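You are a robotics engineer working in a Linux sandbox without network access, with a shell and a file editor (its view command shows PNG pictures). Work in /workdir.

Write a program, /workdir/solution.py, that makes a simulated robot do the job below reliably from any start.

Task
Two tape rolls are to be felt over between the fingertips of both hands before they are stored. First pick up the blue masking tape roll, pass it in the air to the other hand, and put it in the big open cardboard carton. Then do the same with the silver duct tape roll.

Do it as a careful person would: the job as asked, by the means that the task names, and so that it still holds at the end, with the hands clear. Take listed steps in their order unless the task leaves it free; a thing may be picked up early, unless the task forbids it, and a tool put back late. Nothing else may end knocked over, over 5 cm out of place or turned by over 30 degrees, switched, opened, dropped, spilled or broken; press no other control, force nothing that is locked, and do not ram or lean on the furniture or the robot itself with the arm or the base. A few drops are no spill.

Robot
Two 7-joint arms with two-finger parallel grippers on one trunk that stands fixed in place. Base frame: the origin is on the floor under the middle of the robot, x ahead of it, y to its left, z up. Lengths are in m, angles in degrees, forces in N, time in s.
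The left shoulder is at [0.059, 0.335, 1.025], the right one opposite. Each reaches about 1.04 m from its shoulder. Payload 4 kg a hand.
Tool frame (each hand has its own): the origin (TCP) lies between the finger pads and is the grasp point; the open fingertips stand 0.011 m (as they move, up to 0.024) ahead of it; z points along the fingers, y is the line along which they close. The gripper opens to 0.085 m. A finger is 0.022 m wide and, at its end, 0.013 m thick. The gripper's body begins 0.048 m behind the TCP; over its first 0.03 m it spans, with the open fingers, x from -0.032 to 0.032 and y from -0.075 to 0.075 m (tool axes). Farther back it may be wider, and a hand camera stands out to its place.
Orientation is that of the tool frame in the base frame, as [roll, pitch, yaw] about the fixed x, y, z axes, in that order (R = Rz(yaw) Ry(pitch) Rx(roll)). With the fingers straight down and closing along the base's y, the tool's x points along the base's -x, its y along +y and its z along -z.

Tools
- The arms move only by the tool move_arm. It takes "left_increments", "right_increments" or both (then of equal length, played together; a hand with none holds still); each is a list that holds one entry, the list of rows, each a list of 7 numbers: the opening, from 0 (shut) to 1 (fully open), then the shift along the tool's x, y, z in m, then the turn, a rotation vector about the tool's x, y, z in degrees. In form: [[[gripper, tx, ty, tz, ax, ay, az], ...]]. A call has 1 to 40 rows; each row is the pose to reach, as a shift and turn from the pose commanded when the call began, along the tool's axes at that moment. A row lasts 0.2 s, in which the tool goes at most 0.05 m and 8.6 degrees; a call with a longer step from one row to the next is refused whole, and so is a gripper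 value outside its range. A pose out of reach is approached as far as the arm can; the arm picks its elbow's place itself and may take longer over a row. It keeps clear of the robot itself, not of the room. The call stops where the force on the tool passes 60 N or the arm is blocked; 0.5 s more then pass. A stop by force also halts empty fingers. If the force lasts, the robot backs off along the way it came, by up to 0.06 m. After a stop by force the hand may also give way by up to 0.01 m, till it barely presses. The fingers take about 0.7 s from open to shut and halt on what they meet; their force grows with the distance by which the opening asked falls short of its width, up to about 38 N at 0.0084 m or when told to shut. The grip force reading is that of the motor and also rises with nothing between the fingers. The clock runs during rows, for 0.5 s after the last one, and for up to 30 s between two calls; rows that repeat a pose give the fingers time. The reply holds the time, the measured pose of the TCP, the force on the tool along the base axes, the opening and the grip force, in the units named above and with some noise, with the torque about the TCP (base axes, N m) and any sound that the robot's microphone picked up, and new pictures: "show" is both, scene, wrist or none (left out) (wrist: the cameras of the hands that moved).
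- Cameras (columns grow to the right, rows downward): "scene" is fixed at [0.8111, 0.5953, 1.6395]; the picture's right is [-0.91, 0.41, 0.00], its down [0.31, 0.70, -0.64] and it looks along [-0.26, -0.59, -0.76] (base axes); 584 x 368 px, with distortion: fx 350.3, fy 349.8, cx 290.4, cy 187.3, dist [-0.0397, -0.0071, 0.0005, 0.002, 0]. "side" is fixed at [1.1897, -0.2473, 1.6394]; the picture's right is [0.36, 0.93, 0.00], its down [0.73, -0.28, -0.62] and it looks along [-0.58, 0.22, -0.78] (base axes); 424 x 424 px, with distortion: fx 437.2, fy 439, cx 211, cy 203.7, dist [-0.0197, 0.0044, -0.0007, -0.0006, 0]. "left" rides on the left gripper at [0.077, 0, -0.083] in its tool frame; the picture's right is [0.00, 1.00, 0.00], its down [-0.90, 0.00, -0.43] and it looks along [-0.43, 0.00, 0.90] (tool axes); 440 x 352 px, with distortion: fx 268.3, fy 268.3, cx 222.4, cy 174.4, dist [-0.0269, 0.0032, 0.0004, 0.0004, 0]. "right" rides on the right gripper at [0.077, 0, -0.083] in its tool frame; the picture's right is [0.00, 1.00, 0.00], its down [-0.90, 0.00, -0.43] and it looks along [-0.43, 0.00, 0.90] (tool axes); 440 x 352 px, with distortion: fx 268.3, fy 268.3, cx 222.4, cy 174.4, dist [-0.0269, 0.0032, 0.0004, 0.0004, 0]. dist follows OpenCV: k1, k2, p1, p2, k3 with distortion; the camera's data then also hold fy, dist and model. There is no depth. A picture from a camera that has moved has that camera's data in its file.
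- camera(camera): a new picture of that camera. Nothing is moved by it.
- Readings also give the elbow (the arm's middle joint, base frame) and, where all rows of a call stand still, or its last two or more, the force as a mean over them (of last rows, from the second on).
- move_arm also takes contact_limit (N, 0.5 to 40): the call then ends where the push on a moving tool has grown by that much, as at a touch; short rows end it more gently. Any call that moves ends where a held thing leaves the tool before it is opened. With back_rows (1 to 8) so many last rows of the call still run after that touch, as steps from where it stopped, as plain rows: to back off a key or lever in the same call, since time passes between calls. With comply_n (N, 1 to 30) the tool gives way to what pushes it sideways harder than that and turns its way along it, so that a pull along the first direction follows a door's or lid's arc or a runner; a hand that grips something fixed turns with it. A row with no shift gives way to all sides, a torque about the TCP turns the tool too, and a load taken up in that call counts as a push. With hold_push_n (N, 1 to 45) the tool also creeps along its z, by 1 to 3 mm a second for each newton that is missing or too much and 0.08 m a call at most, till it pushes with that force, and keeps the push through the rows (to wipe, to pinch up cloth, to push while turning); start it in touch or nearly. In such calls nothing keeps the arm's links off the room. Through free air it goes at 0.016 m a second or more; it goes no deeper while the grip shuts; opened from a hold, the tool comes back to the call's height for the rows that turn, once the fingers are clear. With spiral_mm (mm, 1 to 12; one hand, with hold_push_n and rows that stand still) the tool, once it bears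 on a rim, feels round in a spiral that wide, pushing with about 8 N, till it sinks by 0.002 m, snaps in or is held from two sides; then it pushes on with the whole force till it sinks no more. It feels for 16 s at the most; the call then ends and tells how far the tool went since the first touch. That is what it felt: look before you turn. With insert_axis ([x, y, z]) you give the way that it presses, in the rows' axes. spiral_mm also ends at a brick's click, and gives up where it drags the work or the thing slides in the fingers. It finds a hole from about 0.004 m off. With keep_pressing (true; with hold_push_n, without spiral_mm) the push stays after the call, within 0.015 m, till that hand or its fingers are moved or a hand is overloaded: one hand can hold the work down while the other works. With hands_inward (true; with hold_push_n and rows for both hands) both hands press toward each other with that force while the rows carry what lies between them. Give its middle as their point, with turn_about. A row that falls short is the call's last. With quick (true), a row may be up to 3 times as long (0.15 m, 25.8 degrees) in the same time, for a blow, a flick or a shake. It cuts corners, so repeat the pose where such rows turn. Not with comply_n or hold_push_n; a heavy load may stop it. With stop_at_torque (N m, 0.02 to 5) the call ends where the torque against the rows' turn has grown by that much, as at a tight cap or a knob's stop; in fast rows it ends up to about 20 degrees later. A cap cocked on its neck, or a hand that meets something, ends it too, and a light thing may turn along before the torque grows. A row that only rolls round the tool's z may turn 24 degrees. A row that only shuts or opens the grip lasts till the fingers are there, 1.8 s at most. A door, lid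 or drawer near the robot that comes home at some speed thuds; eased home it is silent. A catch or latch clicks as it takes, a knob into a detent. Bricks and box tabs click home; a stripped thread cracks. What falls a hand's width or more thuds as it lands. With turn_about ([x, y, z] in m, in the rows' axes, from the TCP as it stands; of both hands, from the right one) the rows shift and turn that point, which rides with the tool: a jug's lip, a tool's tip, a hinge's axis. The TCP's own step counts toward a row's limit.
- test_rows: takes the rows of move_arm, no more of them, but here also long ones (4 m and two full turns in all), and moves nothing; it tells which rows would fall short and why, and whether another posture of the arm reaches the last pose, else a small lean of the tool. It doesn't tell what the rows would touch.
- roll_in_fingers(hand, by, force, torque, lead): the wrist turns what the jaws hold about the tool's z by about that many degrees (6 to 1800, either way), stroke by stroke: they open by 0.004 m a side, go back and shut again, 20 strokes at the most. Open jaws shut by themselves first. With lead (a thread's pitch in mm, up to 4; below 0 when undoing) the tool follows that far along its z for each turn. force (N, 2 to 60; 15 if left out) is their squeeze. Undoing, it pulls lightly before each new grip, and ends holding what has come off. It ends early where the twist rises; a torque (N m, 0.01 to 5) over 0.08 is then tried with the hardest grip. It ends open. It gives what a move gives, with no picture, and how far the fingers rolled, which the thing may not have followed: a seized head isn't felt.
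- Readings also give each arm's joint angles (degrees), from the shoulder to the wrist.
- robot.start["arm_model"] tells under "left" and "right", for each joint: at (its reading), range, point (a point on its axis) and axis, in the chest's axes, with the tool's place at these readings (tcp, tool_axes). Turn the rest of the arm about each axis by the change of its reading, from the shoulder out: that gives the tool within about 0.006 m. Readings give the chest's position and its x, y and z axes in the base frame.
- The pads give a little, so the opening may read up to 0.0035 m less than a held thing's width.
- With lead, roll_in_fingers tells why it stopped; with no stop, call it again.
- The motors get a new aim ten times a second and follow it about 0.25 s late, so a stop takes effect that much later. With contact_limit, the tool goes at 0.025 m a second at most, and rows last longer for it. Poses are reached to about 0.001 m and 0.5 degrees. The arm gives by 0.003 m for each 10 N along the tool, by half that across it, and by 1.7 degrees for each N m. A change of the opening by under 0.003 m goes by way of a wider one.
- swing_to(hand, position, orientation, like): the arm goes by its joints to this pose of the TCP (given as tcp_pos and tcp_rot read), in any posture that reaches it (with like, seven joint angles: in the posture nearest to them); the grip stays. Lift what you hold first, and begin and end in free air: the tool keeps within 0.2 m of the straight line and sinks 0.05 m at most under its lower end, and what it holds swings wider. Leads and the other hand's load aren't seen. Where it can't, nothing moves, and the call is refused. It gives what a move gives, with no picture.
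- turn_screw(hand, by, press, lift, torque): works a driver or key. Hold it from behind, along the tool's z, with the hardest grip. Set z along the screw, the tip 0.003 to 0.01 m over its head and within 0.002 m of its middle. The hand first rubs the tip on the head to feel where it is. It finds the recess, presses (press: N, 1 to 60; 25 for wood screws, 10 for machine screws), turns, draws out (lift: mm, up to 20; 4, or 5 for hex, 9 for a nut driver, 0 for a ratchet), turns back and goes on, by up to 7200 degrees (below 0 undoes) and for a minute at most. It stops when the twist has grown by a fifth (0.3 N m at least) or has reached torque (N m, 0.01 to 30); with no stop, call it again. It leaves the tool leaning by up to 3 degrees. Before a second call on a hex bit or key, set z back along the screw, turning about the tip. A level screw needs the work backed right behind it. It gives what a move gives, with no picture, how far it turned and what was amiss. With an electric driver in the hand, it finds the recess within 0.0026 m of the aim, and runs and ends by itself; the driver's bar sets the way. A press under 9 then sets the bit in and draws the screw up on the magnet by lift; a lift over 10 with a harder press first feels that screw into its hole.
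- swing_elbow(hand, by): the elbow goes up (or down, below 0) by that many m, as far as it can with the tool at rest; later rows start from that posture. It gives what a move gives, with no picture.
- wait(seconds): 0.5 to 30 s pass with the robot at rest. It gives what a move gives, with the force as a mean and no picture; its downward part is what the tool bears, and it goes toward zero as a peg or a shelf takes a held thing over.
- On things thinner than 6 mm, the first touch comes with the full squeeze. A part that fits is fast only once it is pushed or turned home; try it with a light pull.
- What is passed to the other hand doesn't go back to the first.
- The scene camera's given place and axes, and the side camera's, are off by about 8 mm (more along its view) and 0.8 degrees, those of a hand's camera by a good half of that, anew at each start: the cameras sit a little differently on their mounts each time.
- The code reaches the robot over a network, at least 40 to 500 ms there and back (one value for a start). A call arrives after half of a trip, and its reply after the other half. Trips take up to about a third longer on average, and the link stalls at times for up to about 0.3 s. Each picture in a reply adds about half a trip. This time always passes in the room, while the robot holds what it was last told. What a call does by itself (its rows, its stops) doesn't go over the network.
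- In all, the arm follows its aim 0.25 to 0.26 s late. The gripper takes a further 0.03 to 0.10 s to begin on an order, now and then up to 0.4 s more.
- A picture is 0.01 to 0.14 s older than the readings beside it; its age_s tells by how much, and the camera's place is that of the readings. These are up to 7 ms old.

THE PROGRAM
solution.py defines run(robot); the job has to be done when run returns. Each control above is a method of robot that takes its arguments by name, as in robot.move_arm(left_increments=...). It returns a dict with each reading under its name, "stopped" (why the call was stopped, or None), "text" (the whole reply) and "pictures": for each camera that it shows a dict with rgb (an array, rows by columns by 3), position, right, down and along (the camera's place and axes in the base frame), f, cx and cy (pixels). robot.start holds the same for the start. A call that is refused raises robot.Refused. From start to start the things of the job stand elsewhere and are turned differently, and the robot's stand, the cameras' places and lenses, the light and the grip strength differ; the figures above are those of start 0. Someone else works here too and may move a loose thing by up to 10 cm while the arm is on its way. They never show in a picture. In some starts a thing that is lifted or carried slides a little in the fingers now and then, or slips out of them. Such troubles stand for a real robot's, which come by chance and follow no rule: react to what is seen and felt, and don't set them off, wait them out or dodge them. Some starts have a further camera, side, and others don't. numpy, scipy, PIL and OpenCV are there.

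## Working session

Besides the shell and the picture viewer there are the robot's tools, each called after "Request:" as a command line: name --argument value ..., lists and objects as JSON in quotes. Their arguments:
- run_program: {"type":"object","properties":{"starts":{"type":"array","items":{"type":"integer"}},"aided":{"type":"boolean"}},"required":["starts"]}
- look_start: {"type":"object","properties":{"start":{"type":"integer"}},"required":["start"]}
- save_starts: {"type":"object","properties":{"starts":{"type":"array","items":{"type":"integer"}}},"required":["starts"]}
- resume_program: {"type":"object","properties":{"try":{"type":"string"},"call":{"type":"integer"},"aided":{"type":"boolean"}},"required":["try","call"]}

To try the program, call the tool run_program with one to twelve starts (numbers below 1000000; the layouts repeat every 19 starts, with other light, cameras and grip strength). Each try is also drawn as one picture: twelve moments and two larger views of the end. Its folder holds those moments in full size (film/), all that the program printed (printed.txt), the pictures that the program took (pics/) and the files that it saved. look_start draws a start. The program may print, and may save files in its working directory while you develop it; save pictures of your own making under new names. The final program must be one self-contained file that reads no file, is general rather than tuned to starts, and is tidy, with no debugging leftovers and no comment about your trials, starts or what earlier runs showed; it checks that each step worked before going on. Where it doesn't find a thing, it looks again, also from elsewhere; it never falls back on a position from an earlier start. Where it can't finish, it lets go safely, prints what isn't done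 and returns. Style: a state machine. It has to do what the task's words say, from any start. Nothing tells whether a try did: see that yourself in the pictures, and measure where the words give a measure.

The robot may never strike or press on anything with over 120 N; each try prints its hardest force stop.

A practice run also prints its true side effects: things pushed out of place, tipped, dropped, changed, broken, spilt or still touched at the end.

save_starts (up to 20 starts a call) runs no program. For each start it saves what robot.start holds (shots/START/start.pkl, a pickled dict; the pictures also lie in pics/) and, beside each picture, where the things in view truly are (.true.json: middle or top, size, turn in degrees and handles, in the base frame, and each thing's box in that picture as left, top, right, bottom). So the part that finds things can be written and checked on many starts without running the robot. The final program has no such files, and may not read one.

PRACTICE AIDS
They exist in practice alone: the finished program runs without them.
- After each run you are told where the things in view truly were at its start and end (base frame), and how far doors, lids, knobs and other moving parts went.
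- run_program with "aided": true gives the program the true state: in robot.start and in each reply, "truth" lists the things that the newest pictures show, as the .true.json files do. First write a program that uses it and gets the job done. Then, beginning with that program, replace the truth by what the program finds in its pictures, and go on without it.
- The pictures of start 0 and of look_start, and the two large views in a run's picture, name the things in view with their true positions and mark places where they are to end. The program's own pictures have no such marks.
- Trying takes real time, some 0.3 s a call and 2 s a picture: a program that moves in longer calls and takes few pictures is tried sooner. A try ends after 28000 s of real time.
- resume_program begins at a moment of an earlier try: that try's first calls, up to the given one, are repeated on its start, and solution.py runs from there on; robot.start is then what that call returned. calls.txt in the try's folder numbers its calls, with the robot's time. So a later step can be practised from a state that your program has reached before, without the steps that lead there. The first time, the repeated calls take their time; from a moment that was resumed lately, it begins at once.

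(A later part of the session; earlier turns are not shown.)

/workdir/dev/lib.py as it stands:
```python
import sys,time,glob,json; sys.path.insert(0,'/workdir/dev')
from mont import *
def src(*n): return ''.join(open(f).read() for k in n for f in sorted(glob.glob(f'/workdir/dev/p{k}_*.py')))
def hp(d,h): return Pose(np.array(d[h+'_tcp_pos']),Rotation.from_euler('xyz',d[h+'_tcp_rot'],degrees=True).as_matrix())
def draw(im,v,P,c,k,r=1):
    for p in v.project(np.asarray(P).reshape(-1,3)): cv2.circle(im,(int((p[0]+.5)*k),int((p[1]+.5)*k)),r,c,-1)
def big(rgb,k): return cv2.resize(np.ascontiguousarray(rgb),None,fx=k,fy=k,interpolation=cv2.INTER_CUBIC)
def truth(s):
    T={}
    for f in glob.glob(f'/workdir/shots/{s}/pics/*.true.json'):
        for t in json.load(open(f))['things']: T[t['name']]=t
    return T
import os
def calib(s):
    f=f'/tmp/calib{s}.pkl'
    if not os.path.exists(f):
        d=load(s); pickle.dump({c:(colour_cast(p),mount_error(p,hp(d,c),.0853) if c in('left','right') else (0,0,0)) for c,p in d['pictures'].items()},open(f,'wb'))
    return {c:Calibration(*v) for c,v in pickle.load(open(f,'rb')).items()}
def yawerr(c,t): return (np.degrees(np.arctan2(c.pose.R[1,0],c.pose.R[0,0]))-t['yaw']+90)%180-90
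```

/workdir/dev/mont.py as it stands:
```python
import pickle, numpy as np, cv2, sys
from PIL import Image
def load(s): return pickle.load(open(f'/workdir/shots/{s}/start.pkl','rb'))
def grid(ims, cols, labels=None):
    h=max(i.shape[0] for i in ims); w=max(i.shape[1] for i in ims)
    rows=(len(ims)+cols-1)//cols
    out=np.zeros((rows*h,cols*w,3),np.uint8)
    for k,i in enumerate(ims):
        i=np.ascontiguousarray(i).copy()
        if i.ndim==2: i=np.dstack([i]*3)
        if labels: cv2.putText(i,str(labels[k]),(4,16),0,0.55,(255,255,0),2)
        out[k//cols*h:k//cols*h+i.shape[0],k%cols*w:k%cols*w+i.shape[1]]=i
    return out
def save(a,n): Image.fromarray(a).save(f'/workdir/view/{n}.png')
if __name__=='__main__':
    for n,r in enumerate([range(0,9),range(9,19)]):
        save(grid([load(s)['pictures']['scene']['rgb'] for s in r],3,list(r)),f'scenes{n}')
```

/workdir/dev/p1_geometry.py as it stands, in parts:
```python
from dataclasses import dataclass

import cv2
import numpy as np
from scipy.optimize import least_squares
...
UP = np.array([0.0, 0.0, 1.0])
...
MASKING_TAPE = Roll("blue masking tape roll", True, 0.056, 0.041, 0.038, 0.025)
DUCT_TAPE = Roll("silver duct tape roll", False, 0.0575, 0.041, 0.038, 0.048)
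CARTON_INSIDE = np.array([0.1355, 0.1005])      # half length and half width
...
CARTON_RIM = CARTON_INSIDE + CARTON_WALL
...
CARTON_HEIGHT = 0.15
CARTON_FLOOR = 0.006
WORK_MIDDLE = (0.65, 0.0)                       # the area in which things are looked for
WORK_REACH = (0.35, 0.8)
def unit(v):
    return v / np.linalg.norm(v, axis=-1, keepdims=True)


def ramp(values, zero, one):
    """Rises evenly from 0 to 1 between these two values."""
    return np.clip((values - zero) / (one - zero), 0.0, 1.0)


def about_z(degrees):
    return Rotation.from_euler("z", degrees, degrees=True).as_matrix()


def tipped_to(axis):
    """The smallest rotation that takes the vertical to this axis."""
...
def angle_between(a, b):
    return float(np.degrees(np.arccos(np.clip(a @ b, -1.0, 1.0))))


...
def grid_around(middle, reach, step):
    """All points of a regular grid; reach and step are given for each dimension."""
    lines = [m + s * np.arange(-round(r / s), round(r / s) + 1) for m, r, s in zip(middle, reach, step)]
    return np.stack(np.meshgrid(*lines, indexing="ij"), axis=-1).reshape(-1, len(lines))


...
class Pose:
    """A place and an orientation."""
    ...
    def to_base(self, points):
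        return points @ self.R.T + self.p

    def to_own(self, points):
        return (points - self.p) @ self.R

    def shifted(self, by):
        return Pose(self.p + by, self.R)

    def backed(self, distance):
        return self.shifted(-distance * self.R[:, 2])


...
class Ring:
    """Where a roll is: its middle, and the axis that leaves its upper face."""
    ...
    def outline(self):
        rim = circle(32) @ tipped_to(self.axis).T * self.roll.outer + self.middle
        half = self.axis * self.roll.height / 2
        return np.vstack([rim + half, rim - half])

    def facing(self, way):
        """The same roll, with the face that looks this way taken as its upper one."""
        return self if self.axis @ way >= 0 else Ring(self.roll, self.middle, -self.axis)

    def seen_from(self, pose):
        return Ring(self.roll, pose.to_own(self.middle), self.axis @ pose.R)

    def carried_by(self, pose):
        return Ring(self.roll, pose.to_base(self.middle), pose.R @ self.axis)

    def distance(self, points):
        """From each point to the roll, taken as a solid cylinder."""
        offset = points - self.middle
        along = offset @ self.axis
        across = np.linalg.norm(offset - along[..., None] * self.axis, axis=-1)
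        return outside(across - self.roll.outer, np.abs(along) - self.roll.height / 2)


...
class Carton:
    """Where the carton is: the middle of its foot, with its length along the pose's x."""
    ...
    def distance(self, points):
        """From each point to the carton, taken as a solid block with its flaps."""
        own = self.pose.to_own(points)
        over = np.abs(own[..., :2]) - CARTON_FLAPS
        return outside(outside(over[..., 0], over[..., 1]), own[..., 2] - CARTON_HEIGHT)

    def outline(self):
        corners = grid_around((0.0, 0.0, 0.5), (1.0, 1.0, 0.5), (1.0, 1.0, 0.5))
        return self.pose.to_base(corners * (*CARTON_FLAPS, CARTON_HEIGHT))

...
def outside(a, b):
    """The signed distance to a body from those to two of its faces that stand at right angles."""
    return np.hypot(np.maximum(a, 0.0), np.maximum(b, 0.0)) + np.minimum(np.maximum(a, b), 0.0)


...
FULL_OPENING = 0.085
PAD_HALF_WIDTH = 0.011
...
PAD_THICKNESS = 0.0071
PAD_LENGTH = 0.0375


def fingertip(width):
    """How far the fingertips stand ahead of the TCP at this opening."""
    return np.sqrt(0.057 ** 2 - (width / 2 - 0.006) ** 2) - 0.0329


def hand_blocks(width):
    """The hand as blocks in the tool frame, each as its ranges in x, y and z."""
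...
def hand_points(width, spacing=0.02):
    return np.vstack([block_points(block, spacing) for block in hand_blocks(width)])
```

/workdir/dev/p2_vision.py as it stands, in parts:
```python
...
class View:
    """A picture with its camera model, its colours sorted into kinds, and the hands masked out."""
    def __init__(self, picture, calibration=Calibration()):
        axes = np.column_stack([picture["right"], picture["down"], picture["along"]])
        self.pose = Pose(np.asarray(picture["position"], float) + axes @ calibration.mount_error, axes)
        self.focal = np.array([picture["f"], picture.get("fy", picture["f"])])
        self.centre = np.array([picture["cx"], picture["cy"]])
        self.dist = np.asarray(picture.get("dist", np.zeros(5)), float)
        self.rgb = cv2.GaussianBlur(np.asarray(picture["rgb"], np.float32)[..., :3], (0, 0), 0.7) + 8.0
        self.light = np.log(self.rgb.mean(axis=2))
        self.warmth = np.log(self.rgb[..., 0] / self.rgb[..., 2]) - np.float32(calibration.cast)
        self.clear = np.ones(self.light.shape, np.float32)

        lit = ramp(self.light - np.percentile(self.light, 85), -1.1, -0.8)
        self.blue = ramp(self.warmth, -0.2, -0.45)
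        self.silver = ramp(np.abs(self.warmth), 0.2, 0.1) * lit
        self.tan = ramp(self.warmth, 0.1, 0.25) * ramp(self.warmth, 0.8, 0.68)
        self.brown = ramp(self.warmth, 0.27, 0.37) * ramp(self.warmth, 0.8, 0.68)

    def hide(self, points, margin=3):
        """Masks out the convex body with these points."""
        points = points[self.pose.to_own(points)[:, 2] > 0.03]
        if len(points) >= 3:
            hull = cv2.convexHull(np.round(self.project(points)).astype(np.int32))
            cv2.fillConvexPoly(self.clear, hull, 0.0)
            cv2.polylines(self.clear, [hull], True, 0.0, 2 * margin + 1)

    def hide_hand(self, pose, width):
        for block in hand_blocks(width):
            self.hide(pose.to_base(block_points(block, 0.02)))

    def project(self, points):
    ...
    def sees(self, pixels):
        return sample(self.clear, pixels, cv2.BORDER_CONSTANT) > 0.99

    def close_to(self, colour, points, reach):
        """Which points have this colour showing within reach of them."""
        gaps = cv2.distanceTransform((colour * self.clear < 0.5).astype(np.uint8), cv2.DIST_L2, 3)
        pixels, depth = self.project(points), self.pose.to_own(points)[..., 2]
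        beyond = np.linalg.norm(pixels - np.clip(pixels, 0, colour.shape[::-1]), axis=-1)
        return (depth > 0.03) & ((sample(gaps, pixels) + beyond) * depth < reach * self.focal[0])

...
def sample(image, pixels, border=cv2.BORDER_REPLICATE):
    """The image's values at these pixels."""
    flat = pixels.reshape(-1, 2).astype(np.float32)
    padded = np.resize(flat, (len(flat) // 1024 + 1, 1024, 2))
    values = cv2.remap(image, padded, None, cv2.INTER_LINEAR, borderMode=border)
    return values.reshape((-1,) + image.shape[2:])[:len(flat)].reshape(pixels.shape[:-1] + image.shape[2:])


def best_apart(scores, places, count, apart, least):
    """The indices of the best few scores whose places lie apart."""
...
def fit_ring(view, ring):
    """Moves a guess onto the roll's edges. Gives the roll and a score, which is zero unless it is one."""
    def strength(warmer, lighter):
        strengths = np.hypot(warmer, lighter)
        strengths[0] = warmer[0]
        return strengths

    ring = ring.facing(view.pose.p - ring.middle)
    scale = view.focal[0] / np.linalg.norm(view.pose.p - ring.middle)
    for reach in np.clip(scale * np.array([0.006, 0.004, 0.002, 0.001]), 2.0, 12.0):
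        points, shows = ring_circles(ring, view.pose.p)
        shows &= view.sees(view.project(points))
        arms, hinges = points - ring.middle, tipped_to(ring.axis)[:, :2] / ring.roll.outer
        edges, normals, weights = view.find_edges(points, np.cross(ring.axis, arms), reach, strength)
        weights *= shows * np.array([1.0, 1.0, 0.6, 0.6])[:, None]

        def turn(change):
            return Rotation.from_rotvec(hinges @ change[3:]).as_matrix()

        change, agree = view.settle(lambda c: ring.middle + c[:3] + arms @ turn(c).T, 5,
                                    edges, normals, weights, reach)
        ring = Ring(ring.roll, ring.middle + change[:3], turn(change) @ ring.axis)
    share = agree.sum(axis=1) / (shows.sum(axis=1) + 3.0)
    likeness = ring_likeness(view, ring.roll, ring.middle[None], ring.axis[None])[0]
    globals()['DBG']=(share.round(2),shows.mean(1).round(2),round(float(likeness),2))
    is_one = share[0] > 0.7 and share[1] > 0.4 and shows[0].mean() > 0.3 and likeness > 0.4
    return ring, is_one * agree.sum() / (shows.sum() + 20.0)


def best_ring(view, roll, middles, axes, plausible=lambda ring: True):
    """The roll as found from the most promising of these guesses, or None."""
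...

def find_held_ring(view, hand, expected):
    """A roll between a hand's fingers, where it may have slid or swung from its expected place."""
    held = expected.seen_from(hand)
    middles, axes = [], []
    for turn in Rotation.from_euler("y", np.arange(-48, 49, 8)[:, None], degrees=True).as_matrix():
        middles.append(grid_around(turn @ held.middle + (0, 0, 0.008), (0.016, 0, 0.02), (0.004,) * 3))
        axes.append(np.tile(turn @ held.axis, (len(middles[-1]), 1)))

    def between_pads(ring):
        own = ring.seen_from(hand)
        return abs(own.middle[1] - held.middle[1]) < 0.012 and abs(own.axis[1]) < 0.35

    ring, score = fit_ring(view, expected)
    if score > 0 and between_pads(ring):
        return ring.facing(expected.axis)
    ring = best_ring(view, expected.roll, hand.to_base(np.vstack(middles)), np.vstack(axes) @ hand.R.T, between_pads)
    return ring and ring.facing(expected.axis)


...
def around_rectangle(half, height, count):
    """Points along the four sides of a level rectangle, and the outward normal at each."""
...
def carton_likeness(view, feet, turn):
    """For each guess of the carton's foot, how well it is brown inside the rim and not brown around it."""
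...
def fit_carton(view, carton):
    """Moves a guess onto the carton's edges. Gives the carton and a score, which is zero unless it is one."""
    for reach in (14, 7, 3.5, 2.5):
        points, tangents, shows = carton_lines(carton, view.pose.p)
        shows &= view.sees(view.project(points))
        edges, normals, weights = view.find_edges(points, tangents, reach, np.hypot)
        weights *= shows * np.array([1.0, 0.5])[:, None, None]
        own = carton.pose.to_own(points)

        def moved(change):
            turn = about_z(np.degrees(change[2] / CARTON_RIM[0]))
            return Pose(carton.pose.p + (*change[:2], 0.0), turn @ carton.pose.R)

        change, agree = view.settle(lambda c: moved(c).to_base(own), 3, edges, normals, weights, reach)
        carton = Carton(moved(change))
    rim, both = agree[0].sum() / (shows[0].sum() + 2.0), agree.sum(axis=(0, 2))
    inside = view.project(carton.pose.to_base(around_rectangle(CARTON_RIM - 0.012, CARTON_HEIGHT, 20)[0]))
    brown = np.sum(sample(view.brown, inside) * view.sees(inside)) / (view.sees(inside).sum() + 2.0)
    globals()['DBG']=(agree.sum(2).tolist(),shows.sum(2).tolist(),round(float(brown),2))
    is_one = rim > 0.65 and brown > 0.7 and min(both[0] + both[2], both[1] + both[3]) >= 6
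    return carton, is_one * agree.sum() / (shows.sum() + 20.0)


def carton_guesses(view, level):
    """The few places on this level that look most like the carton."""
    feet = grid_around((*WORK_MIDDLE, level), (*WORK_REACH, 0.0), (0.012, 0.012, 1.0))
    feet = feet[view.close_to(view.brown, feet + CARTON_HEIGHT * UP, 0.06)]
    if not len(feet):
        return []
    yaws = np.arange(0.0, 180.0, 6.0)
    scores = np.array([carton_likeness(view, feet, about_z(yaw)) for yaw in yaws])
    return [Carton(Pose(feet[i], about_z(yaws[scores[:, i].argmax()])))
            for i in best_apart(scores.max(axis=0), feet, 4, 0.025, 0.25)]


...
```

```bash
cd /workdir && python - <<'E'
s=open('/workdir/dev/p2_vision.py').read()
import re
s=re.sub(r"    globals\(\)\['DBG'\].*\n","",s)
s=s.replace("is_one = share[0] > 0.7 and share[1] > 0.4 and shows[0].mean() > 0.3 and likeness > 0.4",
"is_one = share[0] > 0.7 and share[1:3].max() > 0.45 and shows[0].mean() > 0.22 and likeness > 0.35")
s=s.replace('''def find_held_ring(''','''def find_ring_again(view, expected):
    """A roll that is at or close to its expected place."""
    def close(ring):
        return (np.linalg.norm(ring.middle - expected.middle) < 0.04 and
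                angle_between(ring.facing(expected.axis).axis, expected.axis) < 20)

    ring, score = fit_ring(view, expected)
    if not (score > 0 and close(ring)):
        middles = grid_around(expected.middle, (0.028, 0.028, 0.016), (0.004, 0.004, 0.008))
        ring = best_ring(view, expected.roll, middles, expected.axis, close)
    return ring and ring.facing(expected.axis)


def find_held_ring(''')
a=s.index('def carton_guesses')
s=s[:a]+'''def carton_guesses(views, level):
    """The few places on this level that look most like the carton in all these views."""
    feet = grid_around((*WORK_MIDDLE, level), (*WORK_REACH, 0.0), (0.012, 0.012, 1.0))
    feet = feet[np.any([view.close_to(view.brown, feet + CARTON_HEIGHT * UP, 0.03) for view in views], axis=0)]
    if not len(feet):
        return []
    yaws = np.arange(0.0, 180.0, 6.0)
    scores = np.array([sum(carton_likeness(view, feet, about_z(yaw)) for view in views) for yaw in yaws])
    return [Carton(Pose(feet[i], about_z(yaws[scores[:, i].argmax()])))
            for i in best_apart(scores.max(axis=0), feet, 3, 0.015, max(0.3, scores.max() - 0.2))]


def find_carton(view, guesses):
    """The carton as found from the best of these guesses, or None."""
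    fits = [fit_carton(view, guess) for guess in guesses]
    carton, score = max(fits, key=lambda fit: fit[1], default=(None, 0.0))
    return carton if score > 0 else None
'''
a=s.index("    rim, both = agree[0]"); b=s.index("def carton_guesses")
s=s[:a]+'''    found, sought = agree.sum(axis=2), shows.sum(axis=2)
    crosswise = min(found[:, 0::2].sum(), found[:, 1::2].sum())
    inside = view.project(carton.pose.to_base(around_rectangle(CARTON_RIM - 0.012, CARTON_HEIGHT, 20)[0]))
    brown = np.sum(sample(view.brown, inside) * view.sees(inside)) / (view.sees(inside).sum() + 2.0)
    is_one = found[0].sum() > 0.7 * sought[0].sum() and found[1].sum() >= 0.4 * sought[1].sum()
    return carton, (is_one and brown > 0.7 and crosswise >= 6) * found.sum() / (sought.sum() + 20.0)


'''+s[b:]
s=s.replace('''        self.brown = ramp(''','''        self.bare = ramp(np.abs(cv2.blur(self.warmth, (5, 5))), 0.1, 0.05) * cv2.erode(lit, np.ones((3, 3)))
        self.brown = ramp(''')
open('/workdir/dev/p2_vision.py','w').write(s)
s=open('/workdir/dev/p1_geometry.py').read()
s=s.replace("from dataclasses import dataclass\n","from dataclasses import dataclass\nfrom enum import Enum, auto\nfrom itertools import product\n")
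s+='''

def hand_distance(points, pose, width):
    """From each point to a hand."""
    ranges = np.array(hand_blocks(width))
    own = pose.to_own(points)[..., None, :]
    over = np.abs(own - ranges.mean(axis=2)) - np.ptp(ranges, axis=2) / 2
    return outside(outside(over[..., 0], over[..., 1]), over[..., 2]).min(axis=-1)


def leaning(heading, lean):
    """The tool's axes when the fingers lean from straight down toward a heading, with the camera on top."""
    cos, sin = np.cos(np.radians(lean)), np.sin(np.radians(lean))
    return about_z(heading) @ np.array([[cos, 0.0, sin], [0.0, -1.0, 0.0], [sin, 0.0, -cos]])


def level_lean(load):
    """The lean at which a held roll lies level."""
    return float(np.degrees(np.arctan2(load.axis[0], -load.axis[2])))
'''
open('/workdir/dev/p1_geometry.py','w').write(s)
E
cat > dev/p3_planning.py <<'E'


# -------------------------------------------------------------------- planning

OPENING = 0.55                                  # to go round a roll's wall, and to let go of it
WALL_WIDTHS = (0.012, 0.029)                    # between the pads when they hold a roll's wall
STANDOFF = 0.13                                 # from where the fingers close in on a roll
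CARRY_HEIGHT = 0.09                             # of a roll's underside over the table
RIM_HEIGHT = 0.06                               # of a roll's underside over the carton's rim
CLUTTER_HEIGHT = 0.05
OPEN_HAND = hand_points(OPENING * FULL_OPENING, 0.012)
COARSE_HAND = hand_points(OPENING * FULL_OPENING, 0.04)


class Reach:
    """What an arm can reach, judged by the lengths in the robot's own model of it."""

    def __init__(self, start, name):
        model = start["arm_model"][name]
        joints = np.array(model["point"], float)
        self.shoulder = np.array(start["chest position"]) + joints[1] @ np.array(start["chest axes"])
        self.upper_arm = np.linalg.norm(joints[3] - joints[1])
        self.forearm = np.linalg.norm(joints[5] - joints[3])
        self.hand = np.linalg.norm(model["tcp"] - joints[5])
        self.wrist_range = model["range"][5][1]
        self.easy_heading = -35.0 * np.sign(self.shoulder[1])

    def heading(self, axes):
        """The tool's heading, counted so that the last joint never has to pass its stop."""
        heading = np.degrees(np.arctan2(axes[0, 1], -axes[1, 1]))
        return self.easy_heading + (heading - self.easy_heading + 180.0) % 360.0 - 180.0

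    def margin(self, pose):
        """How far within reach the pose is; its place may be many places. A degree counts as 2 mm."""
        line = pose.p - self.hand * pose.R[:, 2] - self.shoulder
        span = np.linalg.norm(line, axis=-1)
        way = unit(line)
        cosine = np.clip((span ** 2 + self.forearm ** 2 - self.upper_arm ** 2) / (2 * span * self.forearm), -1, 1)
        forearm = cosine[..., None] * way - np.sqrt(1 - cosine ** 2)[..., None] * unit(UP - way[..., 2:] * way)
        bend = np.degrees(np.arccos(np.clip(forearm @ pose.R[:, 2], -1, 1)))
        turn = abs(self.heading(pose.R) - self.easy_heading)
        joints = 0.002 * np.minimum(self.wrist_range - 4.0 - bend, 145.0 - turn)
        return np.minimum(np.minimum(self.upper_arm + self.forearm - 0.018 - span, span - 0.3), joints)

    def _turns(self, start, goal):
        first, last = self.heading(start.R), self.heading(goal.R)
        rest = about_z(-first) @ start.R
        return first, last, rest, Rotation.from_matrix(rest.T @ about_z(-last) @ goal.R).as_rotvec()

    def turn(self, start, goal):
        """By how many degrees the tool turns on its path, at the most."""
        first, last, _, tilt = self._turns(start, goal)
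        return abs(last - first) + np.degrees(np.linalg.norm(tilt))

    def path(self, start, goal, shares):
        """The poses at these shares of the way."""
        first, last, rest, tilt = self._turns(start, goal)
        return [Pose(start.p + (goal.p - start.p) * share,
                     about_z(first + (last - first) * share) @ rest @ Rotation.from_rotvec(tilt * share).as_matrix())
                for share in shares]

    def rest(self):
        """A pose high in front of the shoulder, with the camera looking down at the table."""
        return Pose(self.shoulder + (0.45, 0.0, 0.07), leaning(0.0, 25.0))


class Scene:
    """What is known of the table and the things on it."""

    def __init__(self):
        self.level = None
        self.carton = None
        self.rings = {}
        self.spots = grid_around(WORK_MIDDLE, WORK_REACH, (0.005, 0.005))
        self.cluttered = np.zeros(len(self.spots), bool)

    def clearance(self, points, but=None):
        """From each point to the carton or the nearest resting roll."""
        things = [ring for roll, ring in self.rings.items() if roll != but] + [self.carton]
        gaps = [thing.distance(points) for thing in things if thing is not None]
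        return np.min(gaps, axis=0) if gaps else np.ones(points.shape[:-1])

    def note_clutter(self, view):
        """Marks where the table isn't bare, leaving out the known things."""
        for thing in [*self.rings.values(), self.carton]:
            view.hide(thing.outline(), margin=6)
        spots = np.column_stack([self.spots, np.full(len(self.spots), self.level)])
        pixels = view.project(spots)
        seen = view.sees(pixels)
        self.cluttered[seen] = sample(view.bare, pixels)[seen] < 0.5
        self.cluttered[self.clearance(spots) < 0.01] = False

    def clutter(self):
        """A tree of the cluttered spots, which is never empty."""
        return cKDTree(np.vstack([self.spots[self.cluttered], (10.0, 10.0)]))


@dataclass(frozen=True)
class Grip:
    """A pinch on a roll's wall with one finger in the bore, given as if the roll lay flat."""
    heading: float
    lean: float
    side: int                                   # along the tool's y, on which the roll's middle lies
    depth: float                                # of the pads' lowest corner under the roll's face

    def pose(self, ring):
        roll, frame, lean = ring.roll, tipped_to(ring.axis), np.radians(self.lean)
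        axes = frame @ leaning(self.heading, self.lean)
        corner = fingertip(roll.outer - roll.bore) * np.cos(lean) + PAD_HALF_WIDTH * np.sin(lean)
        wall = (roll.outer + roll.bore) / 2 - 0.001
        return Pose(ring.middle + ring.axis * (roll.height / 2 + corner - self.depth) -
                    0.005 * frame @ about_z(self.heading)[:, 0] - self.side * wall * axes[:, 1], axes)


def closing_in(pose):
    return [pose.backed(distance) for distance in (0.0, 0.025, 0.06, STANDOFF)]


def best_first(options):
    return [option for _, option in sorted(options, key=lambda scored: -scored[0])]


def plan_picks(reach, scene, ring, lean, side_worth):
    """The grips on a resting roll, each with the roll's face that it comes from, the best first."""
    upright = ring.tilt > 60
    faces = [ring, ring.facing(-ring.axis)] if upright else [ring]
    leans = (45.0, 55.0) if upright else (lean, lean + 10.0)
    depth, clutter, options = min(0.026, ring.roll.height - 0.0035), scene.clutter(), []
    for face, heading, tried_lean, side in product(faces, range(-180, 180, 10), leans, (1, -1)):
        grip = Grip(heading, tried_lean, side, depth)
        poses = closing_in(grip.pose(face))
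        margin = min(reach.margin(pose) for pose in poses + [poses[0].shifted(CARRY_HEIGHT * UP)])
        if margin < 0:
            continue
        points = np.vstack([pose.to_base(OPEN_HAND) for pose in poses])
        room, heights = scene.clearance(points, but=ring.roll).min(), points[:, 2] - scene.level
        if room > 0.004 and heights.min() > -0.001:
            bare = clutter.query(points[heights < CLUTTER_HEIGHT - 0.02, :2])[0].min(initial=1.0)
            turn = abs(reach.heading(poses[0].R) - 1.5 * reach.easy_heading)
            options.append((1.5 * min(room, 0.03) + min(bare, 0.02) + min(heights.min(), 0.02) + min(margin, 0.03) +
                            side_worth[side] - 0.00004 * turn - 0.0008 * (tried_lean - lean), (grip, face)))
    return best_first(options)


def taking_grip(load, heading, lean=30.0):
    """The other hand's grip on a held roll."""
    return Grip(heading, lean, int(np.sign(load.middle[1])), min(0.026, load.roll.height - 0.001))


def plan_meetings(giver, taker, scene, load, near):
    """The poses in which to hold a roll out to the other hand, over bare table, the best first."""
    roll = load.roll
    height = scene.level + CARRY_HEIGHT + roll.height / 2
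    spots = grid_around((*near[:2], height), (0.2, 0.3, 0.0), (0.02, 0.02, 1.0))
    under = spots * (1, 1, 0) + scene.level * UP
    bare = np.minimum(scene.clutter().query(spots[:, :2])[0], scene.clearance(under, but=roll))
    worth = 0.5 * np.minimum(bare, 0.11) - 0.04 * np.linalg.norm(spots[:, :2] - near[:2], axis=1)
    options = []
    for heading in np.arange(-135.0, -44.0, 15.0):
        axes = leaning(heading, np.clip(level_lean(load), 25.0, 55.0))
        holding = Pose(-axes @ load.middle, axes)
        taking = closing_in(taking_grip(load, heading + 180.0).pose(Ring(roll, np.zeros(3), UP)))
        margin = np.min([giver.margin(pose.shifted(spots)) for pose in (holding, holding.backed(STANDOFF))] +
                        [taker.margin(pose.shifted(spots)) for pose in taking], axis=0)
        points = np.vstack([pose.to_base(COARSE_HAND) for pose in [holding] + taking])
        points = points[points[:, 2] + height < scene.carton.rim + 0.05]
        for i in np.flatnonzero(margin > 0):
            room = scene.clearance(points + spots[i], but=roll).min()
            if room > 0.015:
                options.append((worth[i] + min(margin[i], 0.025) + min(room, 0.05) - 0.00005 * abs(heading + 90),
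                                holding.shifted(spots[i])))
    return best_first(options)


def plan_takes(taker, scene, holding, load):
    """The grips with which to take a roll from the hand that holds it, the best first."""
    ring = load.carried_by(holding)
    fingers = tipped_to(ring.axis).T @ holding.R[:, 2]
    opposite = np.degrees(np.arctan2(-fingers[1], -fingers[0]))
    shut_hand, options = hand_points(WALL_WIDTHS[1], 0.012), []
    for turn, lean in product(range(-20, 21, 5), (20.0, 25.0, 30.0, 35.0, 40.0)):
        grip = taking_grip(load, opposite + turn, lean)
        poses = closing_in(grip.pose(ring))
        margin = min(taker.margin(pose) for pose in poses)
        points = np.vstack([pose.to_base(OPEN_HAND) for pose in poses])
        if margin < -0.005 or scene.clearance(points, but=ring.roll).min() < 0.008:
            continue
        gap = min(hand_distance(points[:2 * len(OPEN_HAND)], holding, WALL_WIDTHS[1]).min(),
                  hand_distance(poses[0].to_base(shut_hand), holding, OPENING * FULL_OPENING).min())
        if gap > 0.003:
            options.append((min(gap, 0.01) + 0.2 * min(margin, 0.02) - 0.0001 * lean - 0.00005 * abs(turn), grip))
    return best_first(options)


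@dataclass(frozen=True)
class Placing:
    """Where and how a roll is to be set down, in the carton's own frame."""
    spot: np.ndarray                            # under the roll's middle, on what is to bear it
    axes: np.ndarray
    worth: float

    def pose(self, carton, load):
        axes = carton.pose.R @ self.axes
        ring = load.carried_by(Pose(np.zeros(3), axes))
        return Pose(carton.pose.to_base(self.spot) - (*ring.middle[:2], ring.lowest), axes)


def plan_placings(reach, carton, load, stored, more_to_come):
    """The ways to set a held roll down in the carton, beside or else on what is stored, the best first."""
    spots = grid_around((0.0, 0.0, CARTON_FLOOR), (0.075, 0.04, 0.0), (0.005, 0.005, 1.0))
    if more_to_come:
        spots = spots[np.abs(spots[:, 0]) > 0.06]
    apart, costs = np.ones(len(spots)), np.zeros(len(spots))
    stored = [ring.seen_from(carton.pose) for ring in stored]
    for ring in stored:
        gaps = np.linalg.norm(spots[:, :2] - ring.middle[:2], axis=1)
        on_top = (gaps < 0.025) & (ring.tilt < 8)
        spots[on_top, 2] = ring.outline()[:, 2].max()
        costs[on_top] = 0.02
        apart = np.minimum(apart, np.where(on_top, 1.0, gaps - ring.roll.outer - load.roll.outer))
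    options = []
    for heading, tilt in product(np.arange(0.0, 360.0, 7.5), (0.0, 8.0, 16.0)):
        axes = leaning(heading, np.clip(level_lean(load) - tilt, 0.0, 50.0))
        ring = load.carried_by(Pose(np.zeros(3), axes))
        hand = Pose(-np.array([*ring.middle[:2], ring.lowest]), axes)
        low = Pose(carton.pose.to_base(spots + hand.p), carton.pose.R @ axes)
        margin = np.minimum(reach.margin(low), reach.margin(low.shifted((CARTON_HEIGHT + RIM_HEIGHT - 0.01) * UP)))
        points = hand.to_base(np.vstack([OPEN_HAND, load.outline()]))
        points = points[points[:, 2] < CARTON_HEIGHT + 0.005]
        room = np.minimum(CARTON_INSIDE - spots[:, :2] - points[:, :2].max(axis=0),
                          CARTON_INSIDE + spots[:, :2] + points[:, :2].min(axis=0)).min(axis=1)
        room = np.minimum(room, apart + 0.003)
        fingers = hand.to_base(OPEN_HAND[OPEN_HAND[:, 2] > 0])
        for other in stored:
            room = np.minimum(room, np.where(costs > 0, 1.0, other.distance(fingers + spots[:, None]).min(axis=1)))
        worth = np.minimum(room, 0.025) + 0.3 * np.minimum(margin, 0.025) - costs - 0.0006 * ring.tilt
        worth[(margin < 0) | (room < 0.003)] = -np.inf
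        best = worth.argmax()
        if np.isfinite(worth[best]):
            options.append((worth[best], Placing(spots[best], axes, worth[best])))
    return best_first(options)


def plan_lookout(reach, point, distance, lean, heading):
    """A pose from which the hand's camera sees the point above the fingers, as near this heading as may be."""
    for tried_lean, turn in product((lean, lean + 15.0, lean + 30.0), (0, -20, 20, -45, 45)):
        axes = leaning(heading + turn, tried_lean)
        pose = Pose(point - axes @ (CAMERA_PLACE + distance * CAMERA_SIGHT), axes)
        if reach.margin(pose) > 0.005:
            return pose
    return None


def plan_route(reach, start, goal, body, clearance):
    """Poses to pass through: the goal alone where the straight way is clear, else a way over the top."""
    def room(a, b):
        return [clearance(pose.to_base(body)).min() for pose in reach.path(a, b, np.linspace(0.0, 1.0, 16))]

    straight = room(start, goal)
    if min(straight) > min(0.03, straight[0] - 0.002, straight[-1] - 0.002):
        return [goal]
    for rise in np.arange(0.03, 0.4, 0.03):
        level = min(start.p[2], goal.p[2]) + rise
        over_start, over_goal = (pose.shifted(max(level - pose.p[2], 0.0) * UP) for pose in (start, goal))
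        if min(room(over_start, over_goal)) > 0.03:
            return [over_start, over_goal, goal]
    return None
E
python - <<'E'
s=open('/workdir/dev/p1_geometry.py').read()
s=s.replace("PAD_LENGTH = 0.0375\n","PAD_LENGTH = 0.0375\nCAMERA_PLACE = np.array([0.077, 0.0, -0.083])\nCAMERA_SIGHT = unit(np.array([-0.27, 0.0, 0.96]))    # passes just above the fingers\n")
open('/workdir/dev/p1_geometry.py','w').write(s)
E
cat > dev/t6.py <<'E'
exec(open('/workdir/dev/lib.py').read()); exec(src(1,2,3))
def nominal(roll,lean,side):
    r=Ring(roll,np.zeros(3),UP); return r.seen_from(Grip(0,lean,side,.024).pose(r))
for s in range(19):
    d=load(s);T=truth(s);C=calib(s);L,R=Reach(d,'left'),Reach(d,'right');t=T['carton']
    sc=Scene();sc.level=.71;sc.carton=Carton(Pose(np.array(t['top'])-[0,0,.006],about_z(t['yaw'])))
    sc.rings={r:Ring(r,np.array(T[n]['centre'][:2]+[.71+r.height/2]),UP) for r,n in((MASKING_TAPE,'masking tape'),(DUCT_TAPE,'duct tape'))}
    for cam in('right','left'):
        v=View(d['pictures'][cam],C[cam]); v.hide_hand(hp(d,cam),.085); sc.note_clutter(v)
    stored=[]
    for roll in(MASKING_TAPE,DUCT_TAPE):
        t0=time.time()
        P={k:plan_placings(R,sc.carton,nominal(roll,30,k),stored,roll.blue) for k in(1,-1)}
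        W={k:P[k][0].worth if P[k] else -.05 for k in P};t1=time.time()
        picks=plan_picks(L,sc,sc.rings[roll],35,W);t2=time.time()
        out='%2d %s W=%.3f/%.3f'%(s,'B' if roll.blue else 'D',W[1],W[-1])
        if not picks: print(out,'NO PICK');continue
        g,f=picks[0];p=g.pose(f);ld=f.seen_from(p)
        out+=' pick h%4d l%d s%2d room%.3f m%.3f'%(g.heading,g.lean,g.side,sc.clearance(p.to_base(OPEN_HAND),roll).min(),L.margin(p))
        M=plan_meetings(L,R,sc,ld,f.middle);t3=time.time()
        if not M: print(out,'NO MEET');continue
        r=ld.carried_by(M[0]);out+=' | meet %s h%d bare%.2f m%.3f'%(r.middle[:2].round(2),L.heading(M[0].R),sc.clutter().query(r.middle[:2])[0],L.margin(M[0]))
        K=plan_takes(R,sc,M[0],ld);t4=time.time()
        if not K: print(out,'NO TAKE');continue
        q=K[0].pose(r);out+=' | take %d l%d gap%.3f m%.3f'%(K[0].heading,K[0].lean,hand_distance(q.to_base(OPEN_HAND),M[0],.022).min(),R.margin(q))
        ld=r.seen_from(q);Q=plan_placings(R,sc.carton,ld,stored,roll.blue)
        if not Q: print(out,'NO PLACE');continue
        q=Q[0].pose(sc.carton,ld);r=ld.carried_by(q)
        out+=' | put %s h%d tilt%.0f w%.3f m%.3f'%((Q[0].spot*1000).round().astype(int),R.heading(q.R),r.tilt,Q[0].worth,R.margin(q))
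        stored.append(Ring(roll,np.r_[r.middle[:2],.716+roll.height/2],UP));sc.rings[roll]=stored[-1]
        print(out,*([np.diff([t0,t1,t2,t3,t4]).round(1)] if s==0 else []))
E
python dev/t6.py 2>&1| cut -c1-260
```

```text
 0 B W=0.022/0.022 pick h -50 l35 s-1 room0.072 m0.124 | meet [0.63 0.14] h-105 bare0.15 m0.095 | take 75 l30 gap0.012 m0.063 | put [65 10  6] h45 tilt0 w0.022 m0.176 [0.3 0.3 0.3 0.6]
 0 D W=0.026/0.015 pick h -50 l35 s 1 room0.406 m0.149 | meet [0.61 0.28] h-89 bare0.15 m0.084 | take 90 l30 gap0.013 m0.032 | put [-60 -25   6] h-37 tilt0 w0.026 m0.146 [2.1 0.4 0.3 0.9]
 1 B W=0.022/0.022 pick h -50 l35 s-1 room0.114 m0.171 | meet [0.69 0.1 ] h-105 bare0.12 m0.082 | take 75 l30 gap0.012 m0.026 | put [65 10  6] h53 tilt0 w0.022 m0.117
 1 D W=0.026/0.017 pick h -50 l35 s 1 room0.666 m0.069 | meet [0.68 0.07] h-75 bare0.11 m0.087 | take 105 l30 gap0.013 m0.046 | put [-60 -25   6] h-29 tilt0 w0.026 m0.162
 2 B W=0.022/0.022 pick h -50 l35 s 1 room0.079 m0.079 | meet [0.68 0.03] h-89 bare0.12 m0.036 | take 90 l30 gap0.012 m0.101 | put [-65  20   6] h-64 tilt0 w0.022 m0.090
 2 D W=0.023/0.026 pick h -50 l35 s-1 room0.310 m0.137 | meet [0.67 0.12] h-105 bare0.11 m0.083 | take 75 l30 gap0.013 m0.027 | put [ 60 -20   6] h25 tilt0 w0.026 m0.194
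 3 B W=0.022/0.022 pick h -50 l35 s-1 room0.075 m0.184 | meet [0.64 0.08] h-89 bare0.13 m0.123 | take 90 l30 gap0.012 m0.031 | put [ 65 -30   6] h16 tilt0 w0.022 m0.139
 3 D W=0.026/0.013 pick h -50 l35 s 1 room0.374 m0.136 | meet [0.64 0.25] h-89 bare0.13 m0.074 | take 90 l30 gap0.013 m0.028 | put [-55  20   6] h-58 tilt0 w0.026 m0.063
 4 B W=0.022/0.022 pick h -50 l35 s-1 room0.040 m0.198 | meet [0.66 0.03] h-89 bare0.12 m0.124 | take 90 l30 gap0.012 m0.039 | put [-65 -20   6] h52 tilt0 w0.022 m0.166
 4 D W=0.026/0.017 pick h -50 l35 s 1 room0.400 m0.137 | meet [0.63 0.27] h-89 bare0.12 m0.082 | take 90 l30 gap0.013 m0.025 | put [60 15  6] h-30 tilt0 w0.026 m0.160
 5 B W=0.022/0.022 pick h -50 l35 s-1 room0.055 m0.130 | meet [0.62 0.1 ] h-89 bare0.12 m0.126 | take 90 l30 gap0.012 m0.049 | put [ 65 -30   6] h113 tilt0 w0.022 m0.109
 5 D W=0.026/0.027 pick h -50 l35 s-1 room0.345 m0.156 | meet [0.59 0.27] h-105 bare0.12 m0.087 | take 75 l30 gap0.013 m0.027 | put [-55  20   6] h-59 tilt0 w0.027 m0.101
 6 B W=0.022/0.022 pick h -50 l35 s-1 room0.125 m0.179 | meet [ 0.66 -0.03] h-89 bare0.12 m0.126 | take 90 l30 gap0.012 m0.046 | put [ 65 -30   6] h110 tilt0 w0.022 m0.085
 6 D W=0.026/0.027 pick h -50 l35 s-1 room0.405 m0.166 | meet [0.64 0.18] h-105 bare0.12 m0.086 | take 75 l30 gap0.013 m0.031 | put [-55  20   6] h-62 tilt0 w0.027 m0.095
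 7 B W=0.022/0.022 pick h -50 l35 s-1 room0.165 m0.164 | meet [ 0.7 -0. ] h-105 bare0.12 m0.059 | take 75 l30 gap0.012 m0.051 | put [65 10  6] h57 tilt0 w0.022 m0.141
 7 D W=0.026/0.019 pick h -50 l35 s 1 room0.499 m0.062 | meet [0.69 0.04] h-75 bare0.11 m0.081 | take 105 l25 gap0.012 m0.047 | put [-60 -25   6] h-25 tilt0 w0.026 m0.170
 8 B W=0.022/0.022 pick h -50 l35 s-1 room0.103 m0.189 | meet [0.67 0.08] h-105 bare0.12 m0.088 | take 75 l30 gap0.012 m0.045 | put [-65  25   6] h-59 tilt0 w0.022 m0.102
 8 D W=0.017/0.022 pick h -50 l35 s-1 room0.378 m0.162 | meet [0.64 0.18] h-105 bare0.12 m0.086 | take 75 l30 gap0.013 m0.030 | put [ 60 -25   6] h121 tilt0 w0.022 m0.046
 9 B W=0.022/0.022 pick h -50 l35 s-1 room0.091 m0.178 | meet [0.67 0.13] h-105 bare0.11 m0.085 | take 75 l30 gap0.012 m0.030 | put [-65   5   6] h30 tilt0 w0.022 m0.168
 9 D W=0.024/0.013 pick h -50 l35 s 1 room0.426 m0.065 | meet [0.68 0.11] h-89 bare0.12 m0.043 | take 90 l25 gap0.012 m0.060 | put [ 60 -25   6] h-60 tilt0 w0.026 m0.085
10 B W=0.022/0.022 pick h -50 l35 s-1 room0.112 m0.196 | meet [0.67 0.02] h-105 bare0.12 m0.089 | take 75 l30 gap0.012 m0.069 | put [-65   5   6] h30 tilt0 w0.022 m0.189
10 D W=0.024/0.017 pick h -50 l35 s 1 room0.389 m0.119 | meet [0.66 0.23] h-89 bare0.14 m0.065 | take 90 l30 gap0.013 m0.026 | put [ 60 -25   6] h-60 tilt0 w0.024 m0.100
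11 B W=0.022/0.022 pick h -50 l35 s 1 room0.082 m0.190 | meet [0.63 0.07] h-89 bare0.12 m0.092 | take 90 l30 gap0.012 m0.134 | put [65 25  6] h70 tilt0 w0.022 m0.158
11 D W=0.020/0.026 pick h -50 l35 s-1 room0.295 m0.166 | meet [0.61 0.23] h-105 bare0.14 m0.087 | take 75 l30 gap0.013 m0.032 | put [-60 -10   6] h137 tilt0 w0.025 m0.074
12 B W=0.022/0.022 pick h -50 l35 s-1 room0.115 m0.176 | meet [0.65 0.18] h-105 bare0.14 m0.085 | take 75 l30 gap0.012 m0.025 | put [-65   5   6] h30 tilt0 w0.022 m0.201
12 D W=0.024/0.017 pick h -50 l35 s 1 room0.486 m0.079 | meet [0.64 0.25] h-89 bare0.12 m0.076 | take 90 l30 gap0.013 m0.032 | put [ 60 -25   6] h-60 tilt0 w0.024 m0.100
13 B W=0.022/0.022 pick h -50 l35 s-1 room0.061 m0.178 | meet [0.7  0.06] h-105 bare0.13 m0.069 | take 75 l30 gap0.012 m0.039 | put [-65  25   6] h100 tilt0 w0.022 m0.070
13 D W=0.026/0.026 pick h -50 l35 s 1 room0.412 m0.062 | meet [0.68 0.14] h-89 bare0.11 m0.048 | take 90 l25 gap0.012 m0.050 | put [ 60 -25   6] h25 tilt0 w0.026 m0.163
14 B W=0.022/0.022 pick h -50 l35 s-1 room0.084 m0.170 | meet [0.71 0.05] h-105 bare0.12 m0.054 | take 75 l30 gap0.012 m0.026 | put [-65   5   6] h-64 tilt0 w0.022 m0.054
14 D W=0.014/0.015 pick h -50 l35 s-1 room0.316 m0.154 | meet [0.69 0.08] h-105 bare0.12 m0.074 | take 75 l30 gap0.013 m0.029 | put [ 70 -35   6] h86 tilt0 w0.015 m0.073
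15 B W=0.022/0.022 pick h -50 l35 s-1 room0.131 m0.110 | meet [0.62 0.14] h-89 bare0.15 m0.122 | take 90 l30 gap0.012 m0.034 | put [ 65 -30   6] h-80 tilt0 w0.022 m0.060
15 D W=0.015/0.027 pick h -50 l35 s-1 room0.416 m0.155 | meet [0.58 0.26] h-105 bare0.12 m0.088 | take 75 l30 gap0.013 m0.035 | put [-55  20   6] h107 tilt0 w0.027 m0.091
16 B W=0.022/0.022 pick h -50 l35 s-1 room0.075 m0.168 | meet [0.64 0.19] h-105 bare0.12 m0.087 | take 75 l30 gap0.012 m0.032 | put [-65   5   6] h29 tilt0 w0.022 m0.143
16 D W=0.024/0.016 pick h -50 l35 s 1 room0.486 m0.102 | meet [0.64 0.26] h-89 bare0.12 m0.074 | take 90 l30 gap0.013 m0.027 | put [ 60 -25   6] h-61 tilt0 w0.024 m0.098
17 B W=0.022/0.022 pick h -50 l35 s-1 room0.084 m0.173 | meet [0.66 0.16] h-105 bare0.14 m0.086 | take 75 l30 gap0.012 m0.031 | put [65 10  6] h47 tilt0 w0.022 m0.159
17 D W=0.026/0.015 pick h -50 l35 s 1 room0.424 m0.115 | meet [0.63 0.25] h-89 bare0.12 m0.083 | take 90 l25 gap0.012 m0.020 | put [-60 -25   6] h-35 tilt0 w0.026 m0.130
18 B W=0.022/0.022 pick h -50 l35 s-1 room0.124 m0.188 | meet [0.69 0.08] h-105 bare0.12 m0.074 | take 75 l30 gap0.012 m0.029 | put [-65  25   6] h29 tilt0 w0.022 m0.148
18 D W=0.026/0.015 pick h -50 l35 s 1 room0.391 m0.062 | meet [0.68 0.14] h-89 bare0.11 m0.048 | take 90 l25 gap0.012 m0.044 | put [ 60 -25   6] h-46 tilt0 w0.026 m0.095
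```

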